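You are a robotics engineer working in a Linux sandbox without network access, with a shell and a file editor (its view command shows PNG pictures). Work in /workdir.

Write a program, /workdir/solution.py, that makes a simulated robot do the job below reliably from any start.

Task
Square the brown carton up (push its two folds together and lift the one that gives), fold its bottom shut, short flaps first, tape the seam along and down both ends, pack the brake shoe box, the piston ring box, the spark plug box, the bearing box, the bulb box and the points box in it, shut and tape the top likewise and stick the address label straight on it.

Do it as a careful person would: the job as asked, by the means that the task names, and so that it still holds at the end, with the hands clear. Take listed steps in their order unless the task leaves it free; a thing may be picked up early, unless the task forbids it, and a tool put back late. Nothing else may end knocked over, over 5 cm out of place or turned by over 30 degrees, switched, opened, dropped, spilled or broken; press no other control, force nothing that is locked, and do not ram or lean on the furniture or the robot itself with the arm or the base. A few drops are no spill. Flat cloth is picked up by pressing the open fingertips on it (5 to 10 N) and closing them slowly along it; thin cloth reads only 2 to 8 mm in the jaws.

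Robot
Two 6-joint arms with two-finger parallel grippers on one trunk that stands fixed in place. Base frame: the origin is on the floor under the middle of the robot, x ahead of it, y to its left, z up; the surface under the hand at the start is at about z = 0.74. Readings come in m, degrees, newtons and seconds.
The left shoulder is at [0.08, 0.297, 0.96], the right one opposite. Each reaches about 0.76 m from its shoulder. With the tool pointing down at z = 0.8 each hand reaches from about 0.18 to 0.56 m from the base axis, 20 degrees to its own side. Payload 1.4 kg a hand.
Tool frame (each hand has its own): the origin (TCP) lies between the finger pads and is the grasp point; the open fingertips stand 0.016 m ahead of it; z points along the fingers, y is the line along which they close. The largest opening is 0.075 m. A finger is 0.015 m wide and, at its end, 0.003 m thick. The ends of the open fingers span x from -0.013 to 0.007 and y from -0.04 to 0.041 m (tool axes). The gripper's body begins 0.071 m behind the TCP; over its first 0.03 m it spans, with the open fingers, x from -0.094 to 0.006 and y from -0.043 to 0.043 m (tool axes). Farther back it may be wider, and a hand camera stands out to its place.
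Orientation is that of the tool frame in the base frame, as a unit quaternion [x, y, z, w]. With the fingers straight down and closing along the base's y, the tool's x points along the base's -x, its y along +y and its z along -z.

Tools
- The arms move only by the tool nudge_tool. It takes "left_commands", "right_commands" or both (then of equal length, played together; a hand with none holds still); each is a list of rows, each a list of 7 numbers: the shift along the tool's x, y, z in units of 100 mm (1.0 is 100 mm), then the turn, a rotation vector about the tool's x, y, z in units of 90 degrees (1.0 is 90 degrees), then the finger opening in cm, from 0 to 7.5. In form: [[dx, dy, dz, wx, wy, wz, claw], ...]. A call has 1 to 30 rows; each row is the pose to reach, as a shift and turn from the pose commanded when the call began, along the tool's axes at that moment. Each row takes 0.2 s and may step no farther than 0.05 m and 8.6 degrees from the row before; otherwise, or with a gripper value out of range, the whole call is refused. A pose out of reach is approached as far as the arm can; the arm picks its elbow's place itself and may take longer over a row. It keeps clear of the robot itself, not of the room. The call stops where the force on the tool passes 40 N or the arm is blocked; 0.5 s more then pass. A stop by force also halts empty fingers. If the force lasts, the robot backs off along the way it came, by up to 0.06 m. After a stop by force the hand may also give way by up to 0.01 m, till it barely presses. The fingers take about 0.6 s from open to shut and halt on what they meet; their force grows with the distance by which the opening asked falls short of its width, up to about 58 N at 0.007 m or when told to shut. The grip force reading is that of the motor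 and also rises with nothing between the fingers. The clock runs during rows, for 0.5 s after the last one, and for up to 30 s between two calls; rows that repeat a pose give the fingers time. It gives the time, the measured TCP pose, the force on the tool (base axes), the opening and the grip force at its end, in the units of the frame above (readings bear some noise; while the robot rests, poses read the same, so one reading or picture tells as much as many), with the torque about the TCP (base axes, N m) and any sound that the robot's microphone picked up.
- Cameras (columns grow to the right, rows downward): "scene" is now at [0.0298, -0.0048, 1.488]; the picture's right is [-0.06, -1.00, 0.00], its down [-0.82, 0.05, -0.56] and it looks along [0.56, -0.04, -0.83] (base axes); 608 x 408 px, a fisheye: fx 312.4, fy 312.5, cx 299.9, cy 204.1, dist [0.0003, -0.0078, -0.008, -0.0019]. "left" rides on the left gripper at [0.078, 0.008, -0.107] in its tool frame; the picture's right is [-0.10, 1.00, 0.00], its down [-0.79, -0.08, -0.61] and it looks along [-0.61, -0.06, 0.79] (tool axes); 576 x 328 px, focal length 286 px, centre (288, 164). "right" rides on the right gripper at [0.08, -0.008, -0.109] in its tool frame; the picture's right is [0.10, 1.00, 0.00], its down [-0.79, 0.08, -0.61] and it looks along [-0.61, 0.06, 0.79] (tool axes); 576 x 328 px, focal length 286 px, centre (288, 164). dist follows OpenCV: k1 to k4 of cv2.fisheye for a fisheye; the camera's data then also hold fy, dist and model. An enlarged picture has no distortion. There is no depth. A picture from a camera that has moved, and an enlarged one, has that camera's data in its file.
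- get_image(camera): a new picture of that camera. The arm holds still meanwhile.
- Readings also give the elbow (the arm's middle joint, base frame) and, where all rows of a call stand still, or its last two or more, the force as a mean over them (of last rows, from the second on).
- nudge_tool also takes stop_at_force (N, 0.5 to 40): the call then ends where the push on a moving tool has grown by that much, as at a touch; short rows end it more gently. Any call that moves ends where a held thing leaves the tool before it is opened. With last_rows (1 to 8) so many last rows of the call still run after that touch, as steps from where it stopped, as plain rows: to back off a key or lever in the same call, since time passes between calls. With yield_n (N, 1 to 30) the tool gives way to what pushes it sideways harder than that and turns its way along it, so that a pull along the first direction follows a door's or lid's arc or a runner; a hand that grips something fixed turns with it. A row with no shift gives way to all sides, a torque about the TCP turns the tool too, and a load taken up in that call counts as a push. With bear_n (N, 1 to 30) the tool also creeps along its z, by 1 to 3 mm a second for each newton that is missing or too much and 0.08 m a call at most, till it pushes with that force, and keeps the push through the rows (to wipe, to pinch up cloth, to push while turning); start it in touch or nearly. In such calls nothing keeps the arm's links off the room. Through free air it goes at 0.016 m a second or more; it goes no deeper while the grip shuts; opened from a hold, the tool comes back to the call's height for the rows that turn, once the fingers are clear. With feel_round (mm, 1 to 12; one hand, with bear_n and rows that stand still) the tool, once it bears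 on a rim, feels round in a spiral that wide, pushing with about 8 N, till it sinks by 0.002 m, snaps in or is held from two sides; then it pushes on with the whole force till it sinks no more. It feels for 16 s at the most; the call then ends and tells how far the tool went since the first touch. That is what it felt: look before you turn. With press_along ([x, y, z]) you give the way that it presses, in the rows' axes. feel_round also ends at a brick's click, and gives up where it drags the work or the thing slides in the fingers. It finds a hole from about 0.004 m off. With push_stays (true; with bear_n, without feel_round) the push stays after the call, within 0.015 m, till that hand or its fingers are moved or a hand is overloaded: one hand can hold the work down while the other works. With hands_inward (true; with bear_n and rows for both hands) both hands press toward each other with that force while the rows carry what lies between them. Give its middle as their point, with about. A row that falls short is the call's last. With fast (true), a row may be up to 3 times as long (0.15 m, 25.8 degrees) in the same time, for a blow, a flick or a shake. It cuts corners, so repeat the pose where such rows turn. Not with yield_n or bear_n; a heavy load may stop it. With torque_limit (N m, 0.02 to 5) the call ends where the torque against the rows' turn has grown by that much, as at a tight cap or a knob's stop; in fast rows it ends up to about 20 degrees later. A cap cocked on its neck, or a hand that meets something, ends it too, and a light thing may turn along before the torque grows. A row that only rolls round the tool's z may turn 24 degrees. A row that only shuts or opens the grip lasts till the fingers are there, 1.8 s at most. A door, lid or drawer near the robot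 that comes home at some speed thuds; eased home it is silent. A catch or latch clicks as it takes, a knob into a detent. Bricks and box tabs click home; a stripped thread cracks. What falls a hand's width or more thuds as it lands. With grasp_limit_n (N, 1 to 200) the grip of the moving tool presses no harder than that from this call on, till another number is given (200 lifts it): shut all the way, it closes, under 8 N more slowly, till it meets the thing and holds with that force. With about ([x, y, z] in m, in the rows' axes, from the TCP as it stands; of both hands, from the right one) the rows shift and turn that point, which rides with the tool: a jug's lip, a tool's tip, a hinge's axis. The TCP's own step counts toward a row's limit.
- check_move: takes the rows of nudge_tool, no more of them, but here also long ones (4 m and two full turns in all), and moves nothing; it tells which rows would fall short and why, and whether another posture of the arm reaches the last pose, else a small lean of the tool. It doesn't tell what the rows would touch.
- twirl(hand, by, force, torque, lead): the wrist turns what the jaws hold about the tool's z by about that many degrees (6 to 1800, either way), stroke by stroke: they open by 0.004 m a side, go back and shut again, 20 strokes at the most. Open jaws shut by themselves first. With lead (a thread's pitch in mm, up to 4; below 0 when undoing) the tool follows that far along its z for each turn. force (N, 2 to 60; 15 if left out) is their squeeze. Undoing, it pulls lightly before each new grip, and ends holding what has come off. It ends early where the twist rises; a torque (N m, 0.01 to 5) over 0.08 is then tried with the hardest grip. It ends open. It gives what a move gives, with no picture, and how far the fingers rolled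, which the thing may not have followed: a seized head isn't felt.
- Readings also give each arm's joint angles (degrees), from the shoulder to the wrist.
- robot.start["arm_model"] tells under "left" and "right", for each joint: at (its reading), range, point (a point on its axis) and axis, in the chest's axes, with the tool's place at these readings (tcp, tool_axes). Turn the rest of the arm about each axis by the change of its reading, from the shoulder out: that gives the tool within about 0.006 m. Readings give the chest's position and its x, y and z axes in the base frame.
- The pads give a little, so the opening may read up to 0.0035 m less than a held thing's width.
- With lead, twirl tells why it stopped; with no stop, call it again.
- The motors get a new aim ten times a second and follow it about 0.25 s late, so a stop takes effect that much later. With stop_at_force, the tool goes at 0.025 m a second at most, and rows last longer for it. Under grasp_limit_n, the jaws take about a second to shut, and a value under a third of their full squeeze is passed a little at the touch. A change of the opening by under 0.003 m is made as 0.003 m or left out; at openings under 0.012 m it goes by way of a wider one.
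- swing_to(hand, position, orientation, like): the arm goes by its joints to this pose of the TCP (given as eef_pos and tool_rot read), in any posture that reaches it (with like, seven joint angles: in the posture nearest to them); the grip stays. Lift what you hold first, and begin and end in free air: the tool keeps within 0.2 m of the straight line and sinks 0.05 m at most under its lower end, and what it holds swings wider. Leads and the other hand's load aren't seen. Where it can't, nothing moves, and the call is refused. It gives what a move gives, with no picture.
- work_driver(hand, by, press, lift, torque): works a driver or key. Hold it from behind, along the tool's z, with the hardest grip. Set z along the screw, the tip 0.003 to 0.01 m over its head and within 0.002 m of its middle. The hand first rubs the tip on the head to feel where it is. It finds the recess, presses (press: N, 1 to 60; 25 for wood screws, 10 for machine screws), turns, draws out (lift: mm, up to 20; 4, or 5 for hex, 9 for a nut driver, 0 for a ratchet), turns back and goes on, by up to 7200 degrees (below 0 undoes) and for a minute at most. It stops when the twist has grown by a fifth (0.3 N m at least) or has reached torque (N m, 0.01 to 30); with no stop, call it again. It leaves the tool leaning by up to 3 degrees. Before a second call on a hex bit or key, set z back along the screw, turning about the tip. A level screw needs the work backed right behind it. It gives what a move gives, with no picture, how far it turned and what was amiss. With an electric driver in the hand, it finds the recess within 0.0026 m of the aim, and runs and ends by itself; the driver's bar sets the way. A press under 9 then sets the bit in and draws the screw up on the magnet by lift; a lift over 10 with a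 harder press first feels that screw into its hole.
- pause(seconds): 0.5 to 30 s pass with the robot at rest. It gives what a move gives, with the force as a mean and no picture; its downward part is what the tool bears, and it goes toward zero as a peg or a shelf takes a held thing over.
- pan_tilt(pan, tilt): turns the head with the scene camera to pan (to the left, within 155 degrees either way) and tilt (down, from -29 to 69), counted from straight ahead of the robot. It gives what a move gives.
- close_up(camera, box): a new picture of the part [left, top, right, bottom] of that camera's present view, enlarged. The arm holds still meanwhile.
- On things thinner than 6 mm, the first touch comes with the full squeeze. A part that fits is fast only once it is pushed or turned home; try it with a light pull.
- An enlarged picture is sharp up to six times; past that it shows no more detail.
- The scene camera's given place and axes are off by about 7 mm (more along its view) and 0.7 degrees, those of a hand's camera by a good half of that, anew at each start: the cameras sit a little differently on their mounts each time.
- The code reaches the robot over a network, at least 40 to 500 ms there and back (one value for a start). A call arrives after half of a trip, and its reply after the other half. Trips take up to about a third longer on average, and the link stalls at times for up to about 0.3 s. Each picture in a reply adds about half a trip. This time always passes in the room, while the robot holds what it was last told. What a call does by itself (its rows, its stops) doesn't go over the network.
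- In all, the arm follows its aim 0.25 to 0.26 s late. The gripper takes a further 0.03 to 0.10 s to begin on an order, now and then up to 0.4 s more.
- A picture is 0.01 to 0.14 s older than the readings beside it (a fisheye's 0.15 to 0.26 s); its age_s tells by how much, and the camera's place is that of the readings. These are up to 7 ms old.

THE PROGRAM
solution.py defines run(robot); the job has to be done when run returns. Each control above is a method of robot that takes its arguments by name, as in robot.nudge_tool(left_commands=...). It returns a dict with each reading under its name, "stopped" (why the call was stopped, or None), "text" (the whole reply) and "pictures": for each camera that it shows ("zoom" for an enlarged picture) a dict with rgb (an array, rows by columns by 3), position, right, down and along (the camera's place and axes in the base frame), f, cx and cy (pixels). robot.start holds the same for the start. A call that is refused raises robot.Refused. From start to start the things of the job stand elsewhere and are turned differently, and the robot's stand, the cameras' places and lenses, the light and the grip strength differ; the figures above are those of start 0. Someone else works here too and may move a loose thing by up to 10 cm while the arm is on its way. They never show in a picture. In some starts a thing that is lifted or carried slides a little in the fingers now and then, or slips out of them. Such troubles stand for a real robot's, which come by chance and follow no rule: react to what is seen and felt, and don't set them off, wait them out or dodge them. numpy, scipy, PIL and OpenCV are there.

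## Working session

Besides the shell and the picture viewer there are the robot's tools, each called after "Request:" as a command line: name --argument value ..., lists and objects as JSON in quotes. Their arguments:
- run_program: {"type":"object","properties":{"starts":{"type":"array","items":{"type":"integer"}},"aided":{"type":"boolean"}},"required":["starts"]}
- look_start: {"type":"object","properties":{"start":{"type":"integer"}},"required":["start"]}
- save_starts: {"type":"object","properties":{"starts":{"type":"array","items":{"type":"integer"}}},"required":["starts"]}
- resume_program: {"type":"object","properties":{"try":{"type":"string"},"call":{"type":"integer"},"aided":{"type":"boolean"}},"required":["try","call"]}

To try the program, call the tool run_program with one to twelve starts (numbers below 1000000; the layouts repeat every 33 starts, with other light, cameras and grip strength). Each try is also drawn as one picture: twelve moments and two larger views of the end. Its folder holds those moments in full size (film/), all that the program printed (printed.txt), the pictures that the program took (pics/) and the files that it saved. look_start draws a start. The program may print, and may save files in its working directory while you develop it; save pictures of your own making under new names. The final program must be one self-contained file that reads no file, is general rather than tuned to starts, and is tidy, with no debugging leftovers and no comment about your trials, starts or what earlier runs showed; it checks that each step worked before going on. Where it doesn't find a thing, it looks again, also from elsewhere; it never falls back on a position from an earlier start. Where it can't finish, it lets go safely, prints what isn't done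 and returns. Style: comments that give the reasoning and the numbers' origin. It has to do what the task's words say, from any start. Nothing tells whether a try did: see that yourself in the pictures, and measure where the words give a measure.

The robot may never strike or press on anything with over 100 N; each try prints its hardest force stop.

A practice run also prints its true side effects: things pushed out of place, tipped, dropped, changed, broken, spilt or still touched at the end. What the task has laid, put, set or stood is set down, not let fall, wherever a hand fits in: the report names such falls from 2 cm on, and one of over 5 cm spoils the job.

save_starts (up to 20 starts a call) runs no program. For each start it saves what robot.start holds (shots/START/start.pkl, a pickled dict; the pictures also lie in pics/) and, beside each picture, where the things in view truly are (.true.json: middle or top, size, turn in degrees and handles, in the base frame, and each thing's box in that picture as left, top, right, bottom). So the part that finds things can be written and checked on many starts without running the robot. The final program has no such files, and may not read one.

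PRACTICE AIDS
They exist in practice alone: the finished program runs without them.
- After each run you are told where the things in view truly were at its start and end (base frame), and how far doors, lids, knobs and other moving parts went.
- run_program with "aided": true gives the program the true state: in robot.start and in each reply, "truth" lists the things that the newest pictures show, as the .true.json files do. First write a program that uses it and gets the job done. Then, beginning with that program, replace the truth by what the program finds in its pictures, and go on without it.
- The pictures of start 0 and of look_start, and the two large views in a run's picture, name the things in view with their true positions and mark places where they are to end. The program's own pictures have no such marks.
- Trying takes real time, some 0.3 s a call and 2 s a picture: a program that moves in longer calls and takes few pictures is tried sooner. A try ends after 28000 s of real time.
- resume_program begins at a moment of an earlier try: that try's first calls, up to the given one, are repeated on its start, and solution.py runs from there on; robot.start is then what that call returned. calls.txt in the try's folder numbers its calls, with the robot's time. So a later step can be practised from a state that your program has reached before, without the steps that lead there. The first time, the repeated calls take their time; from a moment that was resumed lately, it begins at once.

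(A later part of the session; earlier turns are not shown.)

```bash
cd /workdir; cat src/b_arm.py
```

```text
# ------------------------------------------------------------------------------------------- arms

# Joint ranges and link lengths are those of robot.start["arm_model"], less 2 degrees at each stop.
# The elbow (third joint) is straight at 13.8 degrees; bent to 24, it costs only 2 mm of reach.
JOINT_LOW = vec(-146, -86, 24, -86, 4, -116)
JOINT_HIGH = vec(171, 116, 173, 86, 176, 116)
UPPER_ARM, FOREARM, FOREARM_KINK, WRIST_LINK = 0.264, 0.25224, 13.761, 0.074
TIP_AHEAD = 0.016  # the fingertips stand this far ahead of the TCP
TIP_TO_WRIST = vec(-0.044, 0, -0.1823)  # in tool axes
CAMERA = vec(0.086, 0, -0.138)  # the hand's, from the fingertips in tool axes
STIFFNESS = vec(80, 80, 80, 10, 10, 10)  # N m per radian: how the joints give under a steady push
WIDE, FULL_GRIP = 0.075, 200  # the largest opening; the grasp limit that stands for none
TOOL_DOWN = vec(0, 25, 105, 50, 90, 0)  # a posture in the middle of the work
STAND = Block(np.zeros(3), np.eye(3), vec(0.182, 0.45, 0.862))  # check_move keeps the hands out
FINGER_SPHERES, LINK_SPHERES = 42, 14  # of an arm's spheres, the first so many and the last
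ARMS_APART = 0.06  # the robot stops a hand that comes within about 0.03 of the other arm's links


def slack(q):
    """Degrees left to the nearest joint stop; negative if a posture can't be taken."""
    return np.minimum(q - JOINT_LOW, JOINT_HIGH - q).min(-1)


@lru_cache
def hand_spheres(opening, camera_side):
    """The gripper in tool axes about the fingertips: wedge fingers, body, wrist, camera stalk."""
    spheres = []
    for z, back, thick in ((0, -0.006, 0.003), (-0.012, -0.015, 0.004), (-0.024, -0.025, 0.006),
                           (-0.036, -0.035, 0.01), (-0.049, -0.048, 0.014), (-0.061, -0.07, 0.019),
                           (-0.072, -0.094, 0.023)):
        spheres += [(x, side * (opening / 2 + thick), z, 0)
                    for x in np.linspace(back, 0.006, 3) for side in (-1, 1)]
    for x, side in product((-0.094, -0.044, 0.006), (-1, 0, 1)):
        spheres += [(x, side * max(0.043, opening / 2 + 0.026), -0.082, 0),
                    (x, side * 0.043, -0.111, 0)]
    spheres += [(-0.044, 0, z, 0.03) for z in (-0.096, -0.126, -0.151)]
    spheres += [(*(CAMERA + 0.008 * camera_side * Y), 0.0135),
                (0.05, 0, -0.14, 0.007), (0.02, 0, -0.14, 0.007)]
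    return np.array(spheres)


@dataclass
class Goal:
    """Where the fingertips are wanted, the opening (None keeps it), and the force to exert."""

    tip: np.ndarray
    axes: np.ndarray
    jaws: float = None
    push: np.ndarray = field(default_factory=lambda: np.zeros(3))

    def moved(self, by, **changes):
        return replace(self, tip=self.tip + by, **changes)


@dataclass
class Load:
    """What a hand holds, in tool axes about the fingertips."""

    name: str
    thing: object
    source: object = None  # the thing as it lay before, in the base frame
    width: float = 0.0  # between the jaws
    weight: float = 0.0
    contact: np.ndarray = field(default_factory=lambda: np.zeros(3))  # where a push acts


class Arm:
    """Kinematics and state of one arm. Poses are those of the point between the fingertips."""

    def __init__(self, name):
        self.name = name
        self.side = 1 if name == "left" else -1
        self.base = vec(0.06, 0.3 * self.side, 0.96)
        self.flange = np.array([[1, 0, 0], [0, 0, -self.side], [0, self.side, 0]], float)
        self.trim = np.zeros(3)  # added to every aim, against friction and sag
        self.offsets, self.shift = np.zeros(6), np.zeros(3)  # true minus read: joints, base
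        self.load = None
        self.tip = self.axes = self.joints = self.opening = None  # readings
        self.aim = self.sent = None  # the goal last asked for, and the pose sent for it

    def calibrate(self, offsets, shift):
        """Take joint offsets into account. The readings are nearly right with the tool pointing
        down, so the base is shifted to make up for the offsets there, and then by shift more."""
        self.offsets, self.shift = offsets, np.zeros(3)
        self.shift = shift + self.chain(TOOL_DOWN, raw=True)[0] - self.chain(TOOL_DOWN)[0]

    def read(self, reply):
        axes = Rotation.from_quat(reply[self.name + "_tool_rot"]).as_matrix()
        tip = reply[self.name + "_eef_pos"] + axes[:, 2] * TIP_AHEAD
        self.joints = self.inverse(tip + self.shift, axes) + self.offsets
        self.tip, self.axes = self.chain(self.joints)[:2]
        self.opening = reply[self.name + "_opening"]

    def resync(self):
        """After a stop of either arm the robot takes the measured pose for the commanded one."""
        jaws = self.aim.jaws if self.aim else self.opening
        self.aim = Goal(self.tip, self.axes, jaws)
        self.sent = Goal(*self.chain(self.joints, raw=True)[:2], jaws)
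        self.trim = np.zeros(3)

    def with_jaws(self, goal):
        return replace(goal, jaws=self.aim.jaws) if goal.jaws is None else goal

    def chain(self, q, raw=False):
        """For joint readings (one set or a stack): tip, tool axes, joint points and joint axes.
        With raw, as the robot itself reckons them."""
        base = self.base if raw else self.base + self.shift
        q = np.moveaxis(q if raw else q + self.offsets, -1, 0)
        swivel = rot(Z, -self.side * q[0])
        up, across = swivel[..., 2], swivel[..., 1]
        upper, fore, link = (swivel @ rot(Y, a) for a in
                             (q[1], q[1] + q[2] - FOREARM_KINK, q[1] + q[2] + q[3]))
        shoulder = base + 0.02 * swivel[..., 0]
        elbow = shoulder + UPPER_ARM * upper[..., 2]
        cuff = elbow + FOREARM * fore[..., 2]
        wrist = cuff + WRIST_LINK * link[..., 2]
        axes = link @ rot(X, -self.side * q[4]) @ self.flange @ rot(Z, -self.side * q[5])
        points = [base + 0 * wrist, shoulder, elbow, cuff, wrist, wrist]
        hinges = [-self.side * up, across, across, across, -self.side * link[..., 0],
                  -self.side * axes[..., 2]]
        return wrist - axes @ TIP_TO_WRIST, axes, np.stack(points, -2), np.stack(hinges, -2)

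    def inverse(self, tip, axes):
        """Joint readings for a pose or a stack. Out of reach, the elbow is below its range."""
        reach = tip + axes @ TIP_TO_WRIST - self.base - self.shift
        swivel = bearing(reach)
        local = rot(Z, -swivel) @ axes
        pitch = np.degrees(np.arctan2(local[..., 0, 2], local[..., 2, 2]))
        out = norm(reach[..., :2]) - 0.02 - WRIST_LINK * sin(pitch)
        up = reach[..., 2] - WRIST_LINK * cos(pitch)
        bend = (out**2 + up**2 - UPPER_ARM**2 - FOREARM**2) / (2 * UPPER_ARM * FOREARM)
        elbow = np.degrees(np.arccos(np.clip(bend, -1, 1)))
        lift = np.degrees(np.arctan2(out, up)
                          - np.arctan2(FOREARM * sin(elbow), UPPER_ARM + FOREARM * cos(elbow)))
        elbow = elbow + FOREARM_KINK - 170 * np.maximum(0, bend - 1)
        wrist = np.degrees(np.arccos(np.clip(-self.side * local[..., 1, 2], -1, 1)))
        roll = bearing((rot(Y, -pitch) @ local)[..., 0, :])
        return np.stack([-self.side * swivel, lift, elbow, wrap(pitch - lift - elbow), wrist,
                         self.side * roll], -1) - self.offsets

    def solve(self, tip, axes):
        """Joint angles within range. If need be the tool leans, so that the tip stays on target."""
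        q = self.inverse(tip, axes)
        start = np.clip(q, JOINT_LOW, JOINT_HIGH)
        if np.array_equal(q, start):
            return q

        def miss(joints):
            there, held, _, _ = self.chain(joints)
            return np.r_[(there - tip) * 1e4, turn_between(axes, held)]  # 1 mm counts as 10 degrees

        return least_squares(miss, start, bounds=(JOINT_LOW - 1e-6, JOINT_HIGH + 1e-6), xtol=1e-4).x

    def command(self, goal):
        """The pose to send, so that the soft joints end up at the goal and exert its push."""
        q = self.solve(goal.tip + self.trim, goal.axes)
        tip, axes, points, hinges = self.chain(q)
        forces = [(tip, goal.push)]
        if self.load:
            forces = [(tip + axes @ self.load.contact, goal.push),
                      (tip + axes @ self.load.thing.centre, Z * self.load.weight)]
        torque = sum((hinges * np.cross(at - points, force)).sum(1) for at, force in forces)
        q = np.clip(q + np.degrees(torque / STIFFNESS), JOINT_LOW, JOINT_HIGH)
        return Goal(*self.chain(q, raw=True)[:2], goal.jaws)

    def spheres(self, q, opening=None):
        """The hand, its load and the links, for one or more postures."""
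        tip, axes, points, hinges = self.chain(q)
        hand = hand_spheres(self.aim.jaws if opening is None else opening, self.side)
        if self.load:
            hand = np.vstack([hand, self.load.thing.points()])
        _, shoulder, elbow, cuff, wrist, _ = np.moveaxis(points, -2, 0)
        bend = elbow + 0.06 * np.cross(unit(cuff - elbow), hinges[..., 2, :])  # the forearm's kink
        links = [wrist, wrist + hinges[..., 4, :] * self.side * 0.05, cuff, elbow]
        links += [lerp(a, b, t) for a, b in ((cuff, bend), (elbow, shoulder))
                  for t in (0.2, 0.4, 0.6, 0.8, 1)]
        centres = np.concatenate([tip[..., None, :] + hand[:, :3] @ np.swapaxes(axes, -1, -2),
                                  np.stack(links, -2)], -2)
        radii = np.r_[hand[:, 3], 0.035, 0.035, [0.046] * 7, [0.05] * 5]
        return np.concatenate([centres, centres[..., :1] * 0 + radii[:, None]], -1)

    def contact(self, pose=None):
        """The working point (the fingertips, or that of a held tool) in a pose or as read."""
        pose = pose or self
        return pose.tip + pose.axes @ self.load.contact if self.load else pose.tip

    def holding(self, place):
        """The goal that brings what is held to a place."""
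        axes = place.axes @ self.load.thing.axes.T
        return Goal(place.centre - axes @ self.load.thing.centre, axes, 0)

    def holds(self):
        """The pads give, so the opening reads up to 3.5 mm less than the width; with the thing
        askew between them, it reads up to a tenth more."""
        return self.load.width - 0.007 < self.opening < 1.1 * self.load.width + 0.004

    def correct(self, along=np.eye(3), gain=0.7):
        """Trim away the present position error along those directions in which nothing touches."""
        error = self.contact(self.aim) - self.contact()
        for direction in along:
            self.trim = self.trim + gain * direction * np.clip(error @ direction, -0.012, 0.012)
        self.trim = np.clip(self.trim, -0.02, 0.02)
        return max(abs(error @ direction) for direction in along)


class Rig:
    """Both arms: straight moves in contact, and planned moves through free air."""

    def __init__(self, robot):
        self.robot = robot
        self.left, self.right = self.arms = Arm("left"), Arm("right")
        self.heard = []
        self.adrift = False
        self.random = np.random.default_rng(0)
        self.read(robot.start)
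        for arm in self.arms:
            arm.resync()

    def read(self, reply):
        if "left_eef_pos" in reply:
            for arm in self.arms:
                arm.read(reply)
        for line in reply["text"].splitlines():
            if line.startswith("heard:"):
                self.heard += line[6:].replace(",", " ").split()
        return reply

    def pause(self, seconds):
        self.read(self.robot.pause(seconds=seconds))

    def anchor(self, arm):
        """Rows are relative, and a stop leaves their origin some mm in doubt. This move is not."""
        pose = arm.sent
        self.read(self.robot.swing_to(
            hand=arm.name, position=(pose.tip - TIP_AHEAD * pose.axes[:, 2]).tolist(),
            orientation=Rotation.from_matrix(pose.axes).as_quat().tolist()))

    def send(self, poses, **options):
        """Play lists of poses {arm: [Goal]} together, split into the rows and calls allowed."""
        rows = {arm: [arm.sent] for arm in poses}
        for k in range(len(next(iter(poses.values())))):
            legs = {arm: (rows[arm][-1], poses[arm][k]) for arm in poses}
            count = max(steps(*leg, 0.035, 7.5) for leg in legs.values())
            for arm, leg in legs.items():
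                rows[arm] += [blend(*leg, (i + 1) / count) for i in range(count)]
        for first in range(1, len(next(iter(rows.values()))), 30):
            commands = {arm.name + "_commands": [row(arm.sent, p) for p in path[first:first + 30]]
                        for arm, path in rows.items()}
            reply = self.read(self.robot.nudge_tool(**commands, **options))
            for arm, path in rows.items():
                arm.sent = path[first:first + 30][-1]
            if reply["stopped"] or "out of reach" in reply["text"]:
                for arm in self.arms:
                    arm.resync()
                self.adrift = True
                raise Trouble(reply["stopped"] or "a pose was out of reach")

    def move(self, paths, step=0.02, turn=6, hold=0, **options):
        """Straight lines through {arm: goal or list of goals}; step and turn are per 0.2 s row."""
        paths = {arm: path if isinstance(path, list) else [path] for arm, path in paths.items()}
        poses = {arm: [] for arm in paths}
        for goals in zip(*paths.values()):
            goals = [arm.with_jaws(goal) for arm, goal in zip(paths, goals)]
            count = max(steps(arm.aim, goal, step, turn) for arm, goal in zip(paths, goals))
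            for arm, goal in zip(paths, goals):
                poses[arm] += [arm.command(blend(arm.aim, goal, (i + 1) / count))
                               for i in range(count)]
                arm.aim = goal
        self.send({arm: path + path[-1:] * hold for arm, path in poses.items()}, **options)

    def settle(self, *arms, within=0.0015):
        """Trim the arms onto their aims; they have to be in free air."""
        for _ in range(4):
            if max(arm.correct() for arm in arms) < within:
                break
            self.move({arm: arm.aim for arm in arms}, hold=1)

    def grip(self, arms, force):
        """A row lasts until the fingers are there only if it changes nothing else."""
        self.move({arm: [arm.aim, replace(arm.aim, jaws=0)] for arm in arms}, hold=3,
                  grasp_limit_n=force)

    def release(self, arms, opening):
        self.move({arm: replace(arm.aim, jaws=opening) for arm in arms}, hold=4,
                  grasp_limit_n=FULL_GRIP)

    def other(self, arm):
        return self.right if arm is self.left else self.left

    def clearance(self, arm, q, things, opening=None):
        return self.gaps(arm, q, things, opening).min(0)

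    def gaps(self, arm, q, things, opening):
        """The arm's distances to the table, each of the things, its stand and the other arm."""
        body = arm.spheres(q, opening)
        hand = body[..., :-LINK_SPHERES, :]
        gaps = [body[..., 2] - body[..., 3] - TABLE] + [thing.gap(body) for thing in things]
        gaps.append(STAND.gap(hand[..., :len(hand_spheres(0, arm.side)), :]))
        gaps.append(norm(hand[..., :2]) - hand[..., 3] - 0.09)  # the head's mast
        gaps.append(norm(hand[..., :2] - arm.base[:2]) - hand[..., 3] - 0.075)  # own shoulder
        gaps.append(apart(body, self.other(arm).spheres(self.other(arm).joints)[::2]))
        return np.array([gap.min(-1) for gap in gaps])

    def route(self, arm, start, end, things, opening):
        """Postures from start to end that keep 2 cm off everything and 6 cm off the other arm, or
        less near the two ends."""
        ends = np.array([start, end])
        tips, gaps = arm.chain(ends)[0], self.gaps(arm, ends, things, opening)
        margins = np.r_[[0.02] * (len(gaps) - 1), ARMS_APART][:, None]

        def free(*corners):
            q = np.vstack([np.linspace(a, b, int(abs(b - a).max() / 2.5) + 2)
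                           for a, b in zip(corners, corners[1:])])
            needed = (gaps[:, None] - 0.003 + 0.2 * cdist(arm.chain(q)[0], tips)).min(-1)
            return (self.gaps(arm, q, things, opening) >= np.minimum(needed, margins)).all()

        if free(start, end):
            return [start, end]
        # Grow a random tree from either end, each node kept as the path that leads to it.
        trees = [[[start]], [[end]]]
        for k in range(2000):
            own, other = trees[k % 2], trees[1 - k % 2]
            path = own[self.random.integers(len(own))]
            q = np.clip(path[-1] + self.random.normal(0, 1, 6) * vec(9, 9, 9, 12, 12, 15),
                        JOINT_LOW, JOINT_HIGH)
            if free(path[-1], q):
                own.append(path + [q])
                nearest = min(other, key=lambda p: norm(p[-1] - q))
                if free(q, nearest[-1]):
                    return tightened((own[-1] + nearest[::-1])[::-1 if k % 2 else 1], free)
        raise Trouble(f"no free way for the {arm.name} arm")

    def way(self, arm, goal, things):
        """One posture a row on the way to a goal, no part of the hand faster than 0.14 m/s."""
        start, end = arm.solve(arm.aim.tip, arm.aim.axes), arm.solve(goal.tip, goal.axes)
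        route = self.route(arm, start, end, things, max(goal.jaws, arm.aim.jaws))
        postures = []
        for a, b in zip(route, route[1:]):
            swept = norm(np.diff(arm.spheres(np.linspace(a, b, 5))[..., :3], axis=0)).sum(0).max()
            count = int(max(swept / 0.028, abs(b - a).max() / 7)) + 1
            postures += list(np.linspace(a, b, count + 1)[1:])
        return postures

    def travel(self, goals, things):
        """Go to {arm: goal} through free air; both at once unless they would come too close."""
        goals = {arm: arm.with_jaws(goal) for arm, goal in goals.items()}
        ways = {arm: self.way(arm, goal, things) for arm, goal in goals.items()}
        count = max(map(len, ways.values())) + 1
        ways = {arm: way + way[-1:] * (count - len(way)) for arm, way in ways.items()}
        if len(ways) == 2:
            bodies = zip(*(arm.spheres(np.array(way)) for arm, way in ways.items()))
            gaps = [apart(a, b).min() for a, b in bodies]
            if min(gaps) < min(ARMS_APART, gaps[0], gaps[-1]) - 0.003:
                for arm, goal in goals.items():
                    self.travel({arm: goal}, things)
                return
        for arm, goal in goals.items():
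            arm.aim, arm.trim = goal, np.zeros(3)
        self.send({arm: [arm.command(Goal(*arm.chain(q)[:2], arm.aim.jaws)) for q in way]
                   for arm, way in ways.items()})


def tightened(path, free):
    """A path with its needless corners left out, and the others drawn in, joint by joint."""
    for share in (1, 0.5, 0.25):
        for k in range(len(path) - 2, 0, -1):
            before, after = path[k - 1], path[k + 1]
            if free(before, after):
                del path[k]
                continue
            for joint in np.eye(6):
                nearer = lerp(path[k], (before + after) / 2, share * joint)
                if free(before, nearer, after):
                    path[k] = nearer
    return path


def apart(spheres, others):
    """Distances between two arms, less 0.012 for the parts that the spheres leave out."""
    distances = cdist(spheres[..., :3].reshape(-1, 3), others[:, :3]) - others[:, 3]
    return distances.min(1).reshape(spheres.shape[:-1]) - spheres[..., 3] - 0.012


def steps(a, b, step, turn):
    """How many rows it takes from one goal to the next; a force builds up by 3 N a row."""
    return int(max(norm(b.tip - a.tip) / step, norm(turn_between(a.axes, b.axes)) / turn,
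                   norm(b.push - a.push) / 3) - 1e-6) + 1


def blend(a, b, t):
    return Goal(lerp(a.tip, b.tip, t), a.axes @ turned(turn_between(a.axes, b.axes) * t), b.jaws,
                lerp(a.push, b.push, t))


def row(origin, pose):
    """A pose as a row of nudge_tool: the TCP's shift in 0.1 m, the turn in 90 degrees, cm."""
    shift = pose.tip - origin.tip - (pose.axes[:, 2] - origin.axes[:, 2]) * TIP_AHEAD
    return [*(shift @ origin.axes * 10).tolist(),
            *(turn_between(origin.axes, pose.axes) / 90).tolist(),
            float(np.clip(pose.jaws, 0, WIDE) * 100)]
```

```bash
cd /workdir; grep -a "^92[1-7] " runs/137_start142/log.txt | cut -c1-520; grep -a -n "carton Carton" runs/137_start142/log.txt | tail -8 | cut -c1-150
```

```text
921 1527.1      r [0.291 0.094 0.797] e[1 2 2] r1 F6 o22.0 
922 1528.1    !  right hand out of reach, approached as far as the arm can: row 2 (row 2: the arm would meet the robot's body; short by 0.005 m and 2.0 degrees)
922 1528.1      r [0.287 0.094 0.793] e[0 0 0] r0 o22.0 
922 1528.1 PRINT a pose was out of reach; trying again
923 1528.9    !  right hand out of reach, approached as far as the arm can: row 1 (row 1: the arm would meet the robot's body; short by 0.023 m and 3.0 degrees)
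923 1528.9      l [0.401 0.098 0.844] e[0 0 0] r0 o0.0 r [0.288 0.094 0.793] e[0 0 0] r0 o22.0 
924 1530.3      l [0.395 0.108 0.846] e[ -5  -5 -31] r5 o0.0 
925 1531.7      l [0.376 0.136 0.846] e[-22   9 -66] r15 o0.0 
926 1533.1      l [0.378 0.14  0.883] e[-20   2 -65] r15 o0.0 
927 1533.9    !  right hand out of reach, approached as far as the arm can: row 1 (row 1: the arm would meet the robot's body; short by 0.028 m and 3.0 degrees)
927 1533.9      r [0.287 0.094 0.792] e[0 0 0] r0 o22.0 
774:815 1351.8 carton Carton [ 0.401  0.033 62.25   0.    48.75  90.    56.25  90.   ] 
783:825 1369.0 carton Carton [ 0.401  0.033 62.    -0.75  48.75  90.    56.25  90.   ] 
811:857 1431.0 carton Carton [ 0.401  0.033 62.    -0.75  48.75  90.    56.25  90.   ] 
815:863 1442.8 carton Carton [ 0.401  0.034 61.75  -0.938 48.75  90.    56.25  90.   ] 
910:933 1537.9 carton Carton [ 0.399  0.035 62.5    1.125 90.    90.    90.    90.   ] 
926:941 1554.3 carton Carton [ 0.4    0.035 62.5    1.875 87.5   90.    90.    90.   ] 
942:949 1570.9 carton Carton [ 0.4    0.035 62.5    1.875 86.25  90.    90.    90.   ] 
958:957 1585.7 carton Carton [ 0.4    0.035 62.5    1.875 83.75  90.    90.    90.   ] 
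```

```bash
cd /workdir; cat src/f_bench.py src/k_run.py
```

```text
# ------------------------------------------------------------------------------------------ bench

# High and to the sides, where the arms hide nothing on the table.
REST = {"left": vec(-15, 0, 80, 45, 90, 0), "right": vec(0, 0, 80, 45, 90, 0)}
# Whatever lies about on the table unnoticed stays below this layer.
CLUTTER = Block(vec(0.6, 0, TABLE), np.eye(3), vec(0.42, 1, 0.035))


class Bench:
    """The robot at the table, and what it knows of the things on it."""

    def __init__(self, robot):
        self.rig = Rig(robot)
        self.left, self.right = self.arms = self.rig.arms
        self.eyes = Eyes(self.rig)
        self.fixtures = [wall_at(-0.385)]  # until the wall is seen: just beyond the right shoulder
        self.items = {}  # the gun and the boxes by name, while they lie on the table
        self.carton = self.label = self.feeder = None
        self.spot = self.gun_home = None

    def loose(self, *without):
        return [thing for thing in (self.carton, self.feeder, *self.items.values())
                if thing and not any(thing is other for other in without)]

    def things(self, *without):
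        return self.fixtures + [block for thing in self.loose(*without) for block in thing.blocks()]

    def boxes(self):
        return [name for name in BOXES if name in self.items]

    def go(self, goals):
        self.rig.travel(goals, self.things() + [CLUTTER])

    def rest(self, *arms):
        self.go({arm: Goal(*arm.chain(REST[arm.name])[:2]) for arm in arms or self.arms})

    def ease(self, arm, tips, axes, things, opening):
        """How easy poses are to take: 1 with 8 degrees left in each joint and 6 mm of room."""
        q = arm.inverse(tips, axes)
        ease = slack(q) / 8
        if (ok := ease > 0).any():
            ease[ok] = np.minimum(ease[ok], self.rig.clearance(arm, q[ok], things, opening) / 0.006)
        return ease

    def ease_from_above(self, arm, tips, axes, things, opening):
        return np.minimum(*(self.ease(arm, tips + up * Z, axes, things, opening)
                            for up in (0, 0.06)))

    def glance_at_carton(self, *guesses):
        others = [part for thing in self.items.values() for part in thing.parts()]
        return self.eyes.carton(guesses or [self.carton], others)

    def see_carton(self, *guesses):
        self.carton = self.eyes.seek("the carton", self.glance_at_carton, *guesses)
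        return self.carton

    def glance(self, name):
        """The gun or a box near where it was, or None."""
        thing = self.items.get(name)
        if name == GUN:
            return self.eyes.gun(thing.origin)
        return thing and self.eyes.box(name, thing, self.loose(thing))

    def see(self, name):
        def find():
            if name == GUN:  # fallen from the hand, it lies somewhere round the carton
                return self.glance(name) or self.eyes.gun(self.spot + vec(0.12, -0.05, Gun.HEIGHT))
            others = self.loose(self.items.get(name))
            return self.glance(name) or self.eyes.boxes([name], others).get(name)

        self.items[name] = self.eyes.seek("the " + name, find)
        return self.items[name]

    def see_boxes(self):
        """Any of them may have been moved. One that is hidden now is sought when its turn comes."""
        for name in self.boxes():
            self.items[name] = self.glance(name) or self.items[name]

    def approach(self, goals):
        """Bring the hands next to the carton, and make sure that it is still there."""
        before = self.carton
        self.go(goals)
        self.rig.settle(*goals)
        seen = self.glance_at_carton()
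        if not seen or shifted(before, seen):  # or else the hands hide it
            self.rest(*goals)
            if shifted(before, self.see_carton()):
                raise Trouble("the carton has moved")
            self.carton = before
            self.go(goals)
            self.rig.settle(*goals)

    def descend(self, arm, name, goal):
        """Bring a hand down to the gun or a box, having made sure that it is still there. Far from
        the calibrated postures the hand may be 4 cm off, so for a box it goes by its own camera;
        gives how far that has moved the goal."""
        rig, before = self.rig, self.items[name]
        period = 360 if name == GUN else 90
        self.go({arm: goal.moved(0.07 * Z)})
        seen = self.glance(name)
        if not seen or shifted(before, seen, 0.009, 10, period):  # or else the hand hides it
            self.rest(arm)
            if shifted(before, self.see(name), 0.004, 5, period):
                raise Trouble(f"the {name} has moved")
            self.go({arm: goal.moved(0.07 * Z)})
        rig.move({arm: goal.moved(0.045 * Z)}, step=0.015)
        offset = np.zeros(3) if name == GUN else self.eyes.box_offset(arm, name, before)
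        if norm(offset) > 0.05:
            raise Trouble(f"the {name} has moved")
        # If the hand does not get down, a finger stands on the thing; so it tries to either side.
        for aside in (0, 0.007, -0.007, 0.013, -0.013):
            there = goal.moved(offset + aside * goal.axes[:, 1])
            rig.move({arm: there.moved(0.04 * Z)}, step=0.015)
            rig.settle(arm)
            for corrections_left in (2, 1, 0):
                rig.move({arm: there}, step=0.008, hold=1)
                if not corrections_left or arm.correct() < 0.002:
                    break
            if arm.tip[2] < there.tip[2] + 0.006:
                return offset
            arm.trim = np.zeros(3)
            rig.move({arm: there.moved(0.04 * Z)}, step=0.015)
        raise Trouble(f"the hand does not get down to the {name}")

    def lift(self, arm, load, force):
        """Shut the jaws on a thing and lift it."""
        jaws = arm.aim.jaws
        self.rig.grip([arm], force)
        arm.load = load
        if not arm.holds():
            self.let_go(arm, jaws)
            raise Trouble(f"the {load.name} is not in the hand")
        del self.items[load.name]
        self.rig.move({arm: arm.aim.moved(0.075 * Z)}, step=0.012)
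        self.check_hold(arm)

    def lost(self, arm):
        """Whether the gun or box has left the hand. The search for it starts where it lay."""
        if arm.load and arm.load.source and not arm.holds():
            self.items[arm.load.name], arm.load = arm.load.source, None
            return True
        return False

    def check_hold(self, arm):
        name = arm.load.name
        if self.lost(arm):
            raise Trouble(f"the {name} has slipped out of the hand")

    def let_go(self, arm, opening):
        # An arm that is held up, or a wrist that is bent, would spring ahead.
        if max(norm(arm.tip - arm.aim.tip), norm(arm.contact() - arm.contact(arm.aim))) > 0.015:
            arm.trim = np.zeros(3)
            self.rig.move({arm: Goal(arm.tip, arm.axes)}, hold=2)
        self.rig.release([arm], opening)
        arm.load = None

    def put_down(self, arm, place, anyhow=False):
        rig, load, goal = self.rig, arm.load, arm.holding(place)
        self.go({arm: goal.moved(0.07 * Z)})
        self.check_hold(arm)
        rig.move({arm: goal.moved(0.025 * Z)}, step=0.015)
        rig.settle(arm)
        rig.move({arm: goal.moved(0.002 * Z)}, step=0.006, hold=1)
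        arm.load = replace(load, weight=0)  # the hand sinks until the table bears the thing
        rig.move({arm: goal.moved(-0.002 * Z)}, hold=1)
        if arm.tip[2] > goal.tip[2] + 0.01 and not anyhow:  # a box may have been moved here
            arm.load = load
            rig.move({arm: goal.moved(0.08 * Z)}, step=0.012)
            self.rest(arm)
            self.see_boxes()
            if any(self.items[name].gap(place.points()).min() < 0.002 for name in self.boxes()):
                raise Trouble(f"a box lies where the {load.name} is to go")
            return self.put_down(arm, place, anyhow=True)
        self.let_go(arm, min(WIDE, load.width + 0.026))
        self.items[load.name] = place
        rig.move({arm: arm.aim.moved(0.08 * Z)})

    def back_off(self):
        """Stop pushing, draw the hands away, put back what they hold, and go to rest."""
        rig = self.rig
        for arm in self.arms:
            arm.trim = np.zeros(3)
        with suppress(Trouble):
            rig.move({arm: Goal(arm.tip, arm.axes) for arm in self.arms}, hold=2)
        for arm in self.arms:
            self.lost(arm)
            if not arm.load and arm.opening > arm.aim.jaws + 0.002:  # it has hold of the carton
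                self.let_go(arm, arm.opening + 0.025)
        for arm, _ in product(self.arms, range(6)):
            if rig.clearance(arm, arm.joints, self.things()) < 0.015:
                with suppress(Trouble):
                    rig.move({arm: arm.aim.moved(0.02 * (Z - arm.axes[:, 2]))}, step=0.01)
        for arm in self.arms:
            if not arm.load:
                with suppress(Trouble):  # it may get through once the other one is out of its way
                    self.rest(arm)
        for arm in self.arms:
            if arm.load and arm.load.source:
                self.carton = self.glance_at_carton() or self.carton
                self.put_down(arm, arm.load.source, anyhow=True)
        self.rest()
        if rig.adrift:
            for arm in self.arms:
                rig.anchor(arm)
        rig.adrift = False

    def attempt(self, action, *args, tries=5):
        """Do action(bench, *args); after trouble, back off and begin it anew."""
        troubled = False
        for left in reversed(range(tries)):
            try:
                if troubled:
                    self.back_off()
                return action(self, *args)
            except (Trouble, self.rig.robot.Refused) as trouble:
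                if not left:
                    raise Trouble(trouble) from trouble
                print(f"{trouble}; trying again")
                troubled = True


def survey(bench):
    """Find everything. Where to look first follows from the table's near edge and its right end."""
    eyes = bench.eyes
    eyes.seek("the carton", eyes.balance)
    eyes.seek("the instruction card", eyes.room)
    corner = vec(eyes.edge, eyes.wall, 0)
    bench.see_carton(bench.carton or Tube(corner + vec(0.15, 0.58, 0), 0, 0))
    bench.label = eyes.seek("the label", eyes.label, corner + vec(0.33, 0.1, 0), LABEL_HEIGHT, 0.5)
    bench.feeder = feeder_of(bench.label)
    bench.items = eyes.boxes(BOXES, [bench.carton])
    bench.items[GUN] = eyes.seek("the tape gun", eyes.gun, corner + vec(0.22, 0.22, Gun.HEIGHT))
    for name in BOXES.keys() - bench.items.keys():
        bench.see(name)
    bench.fixtures = [wall_at(eyes.wall), eyes.card, *eyes.clutter(bench.loose())]
    # Both arms work best at x = 0.41 straight ahead; the carton has to stay on the table as it
    # is turned there, and clear of the gun.
    bench.spot = vec(max(0.41, eyes.edge + 0.105), max(0.03, beside_gun(bench) + 0.16), 0)


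def beside_gun(bench):
    return max(block.corners()[:, 1].max() for block in bench.items[GUN].blocks())


def touch_table(bench, arm, axes):
    """Set the shut fingertips on a free part of the table; False if there is none in reach."""
    tips = grid(np.arange(max(bench.eyes.edge + 0.03, 0.3), 0.66, 0.02),
                np.arange(-0.42, 0.43, 0.02), [TABLE + 0.04]).T
    # Judged 4 cm higher, things and all, so that the table itself does not count. Until now the
    # hand's place is in doubt by 1.5 cm.
    things = [Block(thing.centre + 0.04 * Z, thing.axes, thing.half + 0.008)
              for thing in bench.things()]
    ease = np.minimum(bench.ease(arm, tips, axes, things, 0) / 4,
                      slack(arm.inverse(tips - 0.06 * Z, axes)) / 15)
    best = np.argmax(np.minimum(ease, 1) - 0.5 * norm(tips[:, :2] - (0.42, 0.1 * arm.side)))
    if ease[best] < 0.7:
        return False
    bench.go({arm: Goal(tips[best] + 0.02 * Z, axes, 0)})
    # The last 26 mm are left to a push, of 5 to 10 N. Aimed straight down instead, fingertips that
    # stick to the table would wedge with up to 40 N.
    low = Goal(tips[best] - 0.032 * Z, axes, 0)
    give = arm.command(low).tip[2] - arm.command(replace(low, push=-Z)).tip[2]
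    bench.rig.move({arm: low.moved(0.012 * Z)}, step=0.012)
    bench.rig.move({arm: [replace(low, push=-force * Z) for force in
                          np.linspace(0, 0.026 / max(give, 0.0025), 6)]}, step=0.005, hold=2)
    return True


def hold_out(bench, arm, near):
    """Hold the shut fingers nearly upright near a place, in plain sight against the bare table or
    the carton; False if that can't be done."""
    camera = bench.eyes.head["position"]
    x, y, tilt, roll = grid(*[np.arange(-0.09, 0.1, 0.03)] * 2, (0, 12, 24), range(-90, 91, 20))
    tips = near + np.c_[x, y, 0 * x]
    axes = tilted(-110 * arm.side, tilt, roll - 110 * arm.side)
    behind = np.c_[lerp(camera, tips, (camera[2] - TABLE) / (camera[2] - near[2])), 0 * x + 0.05]
    bare = np.min([thing.gap(behind) for thing in bench.things(bench.carton)], 0) > 0
    good = (bare & (behind[:, 0] > bench.eyes.edge + 0.05)
            & (bench.eyes.exposure(arm, arm.inverse(tips, axes)) > 0.04)
            & (bench.ease(arm, tips, axes, bench.things(), 0) > 2.5))
    if good.any():
        best = np.argmax(good - np.hypot(x, y) - 0.003 * tilt - 0.0002 * abs(roll))
        bench.go({arm: Goal(tips[best], axes[best], 0)})
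    return good.any()


def calibrate(bench):
    """Bring the head camera and both arms into agreement with each other and with the table.

    Each hand shows its fingertips to the camera in several postures, and touches the table in
    some. Least squares then gives the camera's mounting error and each arm's joint offsets.
    """
    rig, eyes = bench.rig, bench.eyes
    sights, touches = [], []

    def show(arm):
        if seen := eyes.fingertip(arm):
            sights.append((arm, arm.joints, *seen))

    for arm in bench.arms:
        side = arm.side
        for towards, tilt, roll in ((-20, 10, 0), (-90, 48, -60), (-10, 36, 0)):
            if touch_table(bench, arm, tilted(towards * side, tilt, roll * side)):
                touches.append((arm, arm.joints))
                show(arm)
                eyes.calibrate_hand(arm)
                rig.move({arm: arm.aim.moved(0.08 * Z)})
        for aside in (0.3, 0.06):
            if hold_out(bench, arm, vec(0.39, aside * side, 0.86)):
                show(arm)
        for along, height, tilt, roll in ((0.1, 0.84, 50, -130), (-0.04, 0.86, 55, -40),
                                          (0.06, 0.98, 55, -100)):
            # On the line from the camera to the carton, the fingers stand out against it.
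            behind = bench.carton.at(-0.03, along * side - 0.075, TABLE)
            tip = lerp(behind, eyes.head["position"],
                       (height - TABLE) / (eyes.head["position"][2] - TABLE))
            bench.go({arm: Goal(tip, tilted(-80 * side, tilt, roll * side), 0)})
            show(arm)
        bench.rest(arm)

    def misfit(x):
        """In standard deviations: 1 mm for a measurement, and for the unknowns what the robot's
        description leads one to expect. Only the first wrist joint is off by whole degrees."""
        eyes.mount = x[:6] * vec(0.005, 0.005, 0.007, 0.45, 0.45, 0.45)
        for arm, p in zip(bench.arms, x[6:].reshape(2, 8)):
            arm.calibrate(np.r_[p[:5] * vec(0.4, 0.4, 0.4, 3, 1), 0], p[5:] * 0.002)
        errors = []
        for arm, q, view, pixel in sights:
            view.remount(eyes.mount)
            tip = arm.chain(q)[0]
            errors += list((view.project(tip) - pixel) / view.scale(tip))
        for arm, q in touches:
            tip, axes, _, _ = arm.chain(q)
            errors.append(tip[2] + (FINGERS @ axes[2]).min() - TABLE)
        return np.r_[np.array(errors) / 0.001, x]

    if min(sum(sight[0] is arm for sight in sights) for arm in bench.arms) < 3:
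        raise Trouble("the fingertips were not seen often enough")
    misfit(least_squares(misfit, np.zeros(22), loss="soft_l1", f_scale=2).x)


def get_ready(bench):
    bench.rest()
    survey(bench)
    calibrate(bench)
    survey(bench)


# -------------------------------------------------------------------------------------------- job

STEPS = (
    ("looking over the table", get_ready),
    ("making room", make_room),
    ("squaring the carton", square),
    ("standing it on its top", stand_on_top),
    ("folding the short bottom flaps", fold_short_flaps),
    ("folding the long bottom flaps", fold_long_flaps),
    ("taping the bottom", tape),
    ("laying the carton down", lay_down),
    ("standing it upright", stand_upright),
    ("packing the boxes", pack),
    ("folding the short top flaps", fold_short_flaps),
    ("folding the long top flaps", fold_long_flaps),
    ("taping the top", tape),
    ("sticking on the label", stick_label),
    ("putting the tape gun back", return_gun),
)


def run(robot):
    bench = Bench(robot)
    for number, (_, step) in enumerate(STEPS):
        try:
            bench.attempt(step)
        except Trouble as trouble:
            print(f"Stopped: {trouble}. Not done:", ", ".join(what for what, _ in STEPS[number:]))
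            with suppress(Trouble, robot.Refused):
                bench.back_off()
            return
    print("Done.")
```

```bash
cd /workdir; cat dev/s_.py | head -30; grep -n "def slide" -A48 src/h_carton.py; for r in runs/13[57]_start*; do echo -n "$r "; grep -a "===== 6 \|===== 12 \|carton Carton\|heard: rip" $r/log.txt | awk '/carton Carton/{c=$0} /=====/{f=1} /rip/{if(f){sub(/.*\[ */,"",c); split(c,a," "); printf "%s %s %s | ", a[1],a[2],a[3]; f=0}}'; echo; done
```

```text
exec(open('base.py').read())
from lay import layout
import traceback
STIFFNESS=STIFFNESS*1e6
def quat(R): return Rotation.from_matrix(R).as_quat()
class Robot:
    class Refused(Exception): pass
    def __init__(s):
        s.P={'left':(vec(.2994,.2535,.9553),DOWN,.075),'right':(vec(.272,-.022,.956),DOWN,.075)}; s.t=0; s.calls=0; s.pics=0; s.start=s.reply(); s.hook=None
    def reply(s):
        r=dict(stopped=None,text='heard: rip, snap' if getattr(s,'snap',0) else 'heard: rip',t=s.t)
        for h,(p,R,o) in s.P.items(): r[h+'_eef_pos']=p; r[h+'_tool_rot']=quat(R); r[h+'_opening']=o
        return r
    def pause(s,seconds): s.t+=seconds; return s.reply()
    def nudge_tool(s,left_commands=None,right_commands=None,**k):
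        C={h:np.array(c) for h,c in(('left',left_commands),('right',right_commands)) if c}; P0=dict(s.P); s.calls+=1
        for i in range(len(next(iter(C.values())))):
            for h,c in C.items():
                p,R,_=P0[h]; n=(p+R@c[i,:3]*.1,R@turned(c[i,3:6]*90),c[i,6]/100)
                assert norm(n[0]-s.P[h][0])<.05 and norm(turn_between(n[1],s.P[h][1]))<8.6,(h,i,norm(n[0]-s.P[h][0]))
                s.P[h]=n[:2]+(max(n[2],W.get(h,0)),)
            s.t+=.2; s.hook(C)
        s.t+=.7; return s.reply()
W={}; LASTN=[0]
class FakeEyes:
    def __init__(s,rig): s.head={'position':vec(.03,0,1.488)}; s.edge,s.wall=EDGE,WALLY; s.card=lying((EDGE+.6,WALLY+.55),0,vec(.1,.2,.17))
    def seek(s,what,f,*a): robot.pics+=1; return f(*a)
    def balance(s): return True
    def room(s): return True
    def carton(s,g,o=()): return g[0] if bench.carton else TUBE
214:def slide_stroke(bench, target):
215-    """Move the carton towards a place, pinched between the fingertips of both hands."""
216-    rig, start = bench.rig, bench.carton
217-    # Packed, it takes 0.25 N m to turn, more than the fingertips' friction gives. So they then
218-    # push 5 cm off the walls' middles, as a couple.
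219-    packed = 1 - len(bench.boxes()) / len(BOXES)
220-    couple = packed > 0.5 and abs(target.yaw - start.yaw) > 5
221-    aside = 0.05 * couple * np.sign(target.yaw - start.yaw)
222-    force = 2 if couple else 5 + 3 * packed
223-    end, hands = plan_stroke(bench, target, aside)
224-
225-    def goal(side, t, gap, force=0):
226-        wall, axes = hands[side]
227-        point, normal = on_wall(between(start, end, t), wall, aside)
228-        return Goal(point + gap * normal, rot(Z, t * (end.yaw - start.yaw) / 2) @ axes, 0,
229-                    -force * normal)
230-
231-    bench.approach({arm: goal(arm.side, 0, 0.025) for arm in bench.arms})
232-    rig.move(both(bench, goal, [(0, 0)] + [(t, 0, force) for t in np.linspace(0, 1, 5)]),
233-             step=0.008, turn=2, hold=1)
234-    for arm in bench.arms:  # make up for the lag in the ways in which the carton gives
235-        normal = on_wall(end, hands[arm.side][0])[1]
236-        arm.correct([np.cross(Z, normal), Z] + [normal] * int(couple), gain=0.6)
237-    rig.move(both(bench, goal, [(1, 0, force)] * 3 + [(1, 0), (1, 0.03)]), step=0.012)
238-    bench.carton = end
239-    bench.rest()
240-
241-
242-def carry_by_flaps(bench, target):
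243-    """Move the open carton by its two short flaps. The jaws set its shape as well as its place."""
244-    rig, start = bench.rig, bench.carton
245-
246-    def pose(side, tilt, t, above, jaws=None):
247-        carton = between(start, target, t)
248-        axes = rot(Z, carton.yaw + (1 - t) * start.skew) @ rot(Y, -tilt) @ DOWN
249-        return Goal(carton.at(0, side * LONG, FLAP - 0.027 + above), axes, jaws)
250-
251-    def ease(arm, tilt):
252-        poses = [pose(arm.side, tilt, *stage) for stage in product((0, 0.5, 1), (0, 0.06))]
253-        return min(20, *(slack(arm.inverse(p.tip, p.axes)) for p in poses)) - 0.1 * abs(tilt)
254-
255-    tilts = {arm.side: max(range(-20, 60, 5), key=lambda tilt: ease(arm, tilt))
256-             for arm in bench.arms}
257-
258-    def goal(side, *stage):
259-        return pose(side, tilts[side], *stage)
260-
261-    bench.approach({arm: goal(arm.side, 0, 0.06, 0.06) for arm in bench.arms})
262-    rig.move(both(bench, goal, [(0, 0)]), step=0.012)
--
275:def slide(bench, target):
276-    """Bring the carton to a place. Until a flap is folded in, only the friction in its creases
277-    keeps it square, and any push shears it; folding the flaps puts right up to 9 degrees."""
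278-    for within in np.linspace(0.014, 0.028, 8):
279-        carton = bench.see_carton()
280-        limp = isinstance(carton, Carton) and carton.inverted and carton.flaps[1::2].max() < 40
281-        if not (shifted(carton, target, max(within, 0.016), 5) or limp and abs(carton.skew) > 6):
282-            return
283-        turn = wrap(target.yaw - carton.yaw, 180)
284-        (carry_by_flaps if limp else slide_stroke)(bench, replace(target, yaw=carton.yaw + turn))
285-    raise Trouble("the carton does not go to its place")
286-
287-
288-def middle(carton):
289-    """The point halfway between the middles of the two short walls."""
290-    if isinstance(carton, Tube):
291-        return carton.at(0, -SHORT * cos(carton.rise), TABLE + SHORT + CARD / 2)
292-    return carton.at(0, 0, -WALL / 2)
293-
294-
295-def check_turned(bench, result):
296-    start, bench.carton = bench.carton, result
297-    bench.rest()
298-    if type(bench.see_carton(result, start)) is not type(result):
299-        raise Trouble("the carton has not turned over")
300-
301-
302-def tip_up(bench, result):
303-    """Stand the open carton on its far end. Pinched, it would fold up; so one hand takes it by the
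304-    uppermost flap. The fingers can't get there level: they hook the flap, tip the carton on its
305-    far edge until the flap lies in line with them, and only then shut and lift it."""
306-    rig, start, dip = bench.rig, bench.see_carton(), 35
307-    half = vec(WALL / 2 + FLAP, 0, SHORT + CARD / 2)
308-
309-    def goal(arm, swing, along, angle, lift=0.0, jaws=None):
310-        tipped, t = min(angle, dip), max(0, (angle - dip) / (90 - dip))
311-        axes = rot(Z, lerp(start.yaw, result.yaw, t)) @ rot(Y, angle)
312-        advance = half @ (1 - cos(tipped), 0, sin(tipped))
313-        height = TABLE + lift + half @ (sin(angle), 0, cos(angle))
314-        on_edge = middle(start) * FLAT + advance * start.axes[:, 0]
315-        centre = lerp(on_edge, result.centre, t) + height * Z
316-        hand = rot(Y, dip - tipped) @ rot(Z, -arm.side * swing) @ frame(X, arm.side * Z)
317-        return Goal(centre + axes @ vec(0.03 - half[0], along, SHORT), axes @ hand, jaws)
318-
319-    def ease(hold):
320-        path = [goal(*hold, angle, 0.02 * (angle > 0)) for angle in (0, dip, 55, 72, 90)]
321-        tips, axes = vec(*(pose.tip for pose in path)), vec(*(pose.axes for pose in path))
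322-        sides = [Block(start.at(0, side * LONG, TABLE + SHORT), start.axes, half)
323-                 for side in (-1, 1)]
runs/135_start101 
runs/135_start103 0.451 0.024 59.6 | 0.45 0.028 58.85 | 
runs/135_start104 0.406 0.028 66.5 | 0.405 0.029 63.5 | 
runs/135_start105 0.41 0.027 66.5 | 0.404 0.031 65.5 | 
runs/135_start106 0.45 0.026 60.85 | 0.445 0.03 59.1 | 
runs/135_start111 0.405 0.027 65.5 | 0.406 0.027 66. | 0.416 0.017 66.5 | 0.405 0.021 67.25 | 0.415 0.025 62.25 | 
runs/135_start116 0.451 0.028 60.35 | 0.445 0.034 56.1 | 
runs/135_start119 0.412 0.026 63. | 0.418 0.036 61.5 | 0.403 0.028 66. | 
runs/135_start120 0.417 0.021 63.25 | 0.41 0.028 63.75 | 
runs/135_start123 0.401 0.025 64.75 | 0.4 0.031 66.75 | 
runs/135_start128 0.412 0.029 65. | 0.414 0.027 64.5 | 0.41 0.035 62.5 | 
runs/135_start131 0.408 0.023 60.75 | 0.406 0.029 67. | 
runs/137_start132 0.403 0.025 65. | 0.406 0.028 67.75 | 
runs/137_start133 0.401 0.027 64.75 | 0.405 0.03 67.5 | 
runs/137_start134 0.452 0.027 60.85 | 0.45 0.03 60.6 | 0.45 0.029 59.6 | 
runs/137_start135 0.409 0.03 66.75 | 0.408 0.028 68. | 
runs/137_start136 0.452 0.026 59.6 | 0.448 0.028 58.6 | 
runs/137_start137 0.399 0.029 64.75 | 0.403 0.032 64.25 | 
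runs/137_start138 0.407 0.03 66.25 | 0.404 0.03 66.75 | 
runs/137_start139 0.452 0.028 61.35 | 0.448 0.032 59.35 | 
runs/137_start140 0.403 0.029 64. | 0.404 0.028 66. | 
runs/137_start141 0.407 0.026 66.75 | 0.405 0.027 67.5 | 
runs/137_start142 0.406 0.026 65.25 | 0.401 0.034 61.75 | 
runs/137_start143 0.414 0.026 63.75 | 0.414 0.035 64.75 | 
```

```bash
cd /workdir; cat dev/mk.py; cat dev/base.py | head -30; sed -n 918,924p runs/137_start142/calls.txt | cut -c1-400; ls dev/*.py | tr '\n' ' '
```

```text
"""mk.py [last|+n] [run:first ...]: build solution.py with the wrapper; 'final' builds it plain"""
import os,sys,glob,pickle,zlib,base64
src=''.join(open(f).read() for f in sorted(glob.glob('/workdir/src/[a-w]_*.py'))); a=sys.argv[1:]
if a[:1]!=['final']:
    last=a[0] if a else '99'; sts={}
    for x in a[1:]:
        run,first=x.split(':'); first,_,at=first.partition('@'); first=int(first); d=sorted(glob.glob(f'/workdir/runs/{run}*'))[0]
        ck=pickle.load(open(f'{d}/ck{first:02d}.pkl','rb'))
        t=[float(l.split()[1]) for l in open(d+'/log.txt') if f'===== {first} ' in l][0]
        if at:
            f=open(d+'/eyes.pkl','rb')
            while (r:=pickle.load(f))['n']<int(at): pass
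            ck=(r['n'],r['state']); t=[float(l.split()[1]) for l in open(d+'/log.txt') if l.split()[:1]==[str(r['n'])]][0]
        sts[t]=(first,first+int(last) if last[0]=='+' else int(last),base64.b64encode(zlib.compress(pickle.dumps(ck))).decode()); print(os.path.basename(d),'resume at call',ck[0])
    if os.environ.get('X'): src+=open(os.environ['X']).read()
    src+=f'\nTRACE={os.environ.get("TRACE","").split()}\nFIRST,LAST,TRIES,STATES=0,{int(last)},{os.environ.get("TR",0)},{sts!r}\n'+open('/workdir/dev/wrap.py').read()
open('/workdir/solution.py','w').write(src); compile(src,'s','exec')
import glob,pickle,sys,time,json,os
SRC=[f for f in sorted(glob.glob('/workdir/src/[a-w]_*.py'))]
exec(compile(''.join(open(f).read() for f in SRC),'SRC','exec'))
np.set_printoptions(precision=3,suppress=True,linewidth=200)
def loadpic(f):
    d=json.load(open(f[:-4]+'.json')); d={k:(np.array(v) if isinstance(v,list) else v) for k,v in d.items()}; d['rgb']=cv2.imread(f)[...,::-1].copy(); return d
def resample(pics,point,size,head):
    """what close_up would give, made from pictures taken from the same place"""
    al=unit(point-head['position']); r=unit(np.cross(head['down'],al)); dn=np.cross(al,r); f=304/np.tan(size/2/norm(point-head['position']))
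    u,v=np.meshgrid(np.arange(608)+.5-304,np.arange(608)+.5-304); rays=u[...,None]*r+v[...,None]*dn+f*al; out=np.full((608,608,3),90,np.uint8)
    for p in sorted(pics,key=lambda p:p['f']):
        x,y,z=(rays@p[k] for k in('right','down','along'))
        if p.get('model')=='fisheye':
            q=np.hypot(x,y); t=np.arctan2(q,z); k=p['dist']; t=t*(1+k[0]*t**2+k[1]*t**4+k[2]*t**6+k[3]*t**8); x,y=x*t/q,y*t/q
        else: x,y=x/z,y/z
        mx,my=(p['cx']-.5+p['f']*x).astype('f4'),(p['cy']-.5+p['f']*y).astype('f4'); H,W=p['rgb'].shape[:2]; ok=(mx>0)&(mx<W-1)&(my>0)&(my<H-1)
        out[ok]=cv2.remap(p['rgb'],mx,my,cv2.INTER_LINEAR)[ok]
    return dict(rgb=out,position=head['position'],right=r,down=dn,along=al,f=f,cx=304,cy=304)
class OffEyes(Eyes):
    def __init__(s,pics,head): s.pics,s.head=pics,head; s.mount,s.cast=np.zeros(6),np.zeros(2); s.views=[]
    def view(s,point,size,shrink=2):
        v=View(resample(s.pics,point,size,s.head),s.mount,s.cast,shrink); s.views.append(v); return v
def overlay(v,parts,size=None):
    im=cv2.resize(v.picture['rgb'],v.shape[::-1],interpolation=cv2.INTER_AREA)[...,::-1].copy()
    im[v.hidden]=im[v.hidden]//2+np.uint8([60,0,0]); cv2.drawContours(im,cv2.findContours(v.draw(parts),0,1)[0],-1,(0,255,0)); return im if size is None else cv2.resize(im,(size,size))
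918 1524.1 s nudge_tool
919 1525.3 s nudge_tool
920 1526.3 s nudge_tool
921 1527.1 s nudge_tool
922 1528.1 s nudge_tool
923 1528.9 s nudge_tool
924 1530.3 s nudge_tool
dev/base.py dev/bl.py dev/boxes.py dev/crop.py dev/dry.py dev/e1.py dev/e2.py dev/e3.py dev/e4.py dev/e5.py dev/e6.py dev/e7.py dev/e_.py dev/ed.py dev/f1.py dev/f2.py dev/g1.py dev/g2.py dev/g3.py dev/g4.py dev/g5.py dev/g6.py dev/g7.py dev/geo.py dev/gun0.py dev/h1.py dev/h2.py dev/h3.py dev/hg.py dev/hv.py dev/hv2.py dev/k1.py dev/k2.py dev/k3.py dev/k4.py dev/k5.py dev/k6.py dev/kin.py dev/last.py dev/last_.py dev/lay.py dev/lib0.py dev/lib1.py dev/look.py dev/mk.py dev/mont.py dev/ov.py dev/plan.py dev/q.py dev/redo.py dev/rep.py dev/s2.py dev/s3.py dev/s_.py dev/t1.py dev/t10.py dev/t11.py dev/t12.py dev/t13.py dev/t14.py dev/t15.py dev/t16.py dev/t17.py dev/t18.py dev/t19.py dev/t2.py dev/t20.py dev/t21.py dev/t22.py dev/t23.py dev/t24.py dev/t25.py dev/t26.py dev/t27.py dev/t28.py dev/t29.py dev/t3.py dev/t4.py dev/t5.py dev/t6.py dev/t7.py dev/t8.py dev/t9.py dev/tb.py dev/tips.py dev/tp.py dev/v1.py dev/vis.py dev/wrap.py dev/x1.py dev/x2.py dev/x3.py dev/x_hand.py dev/x_t.py dev/x_t2.py dev/xt.py 
```

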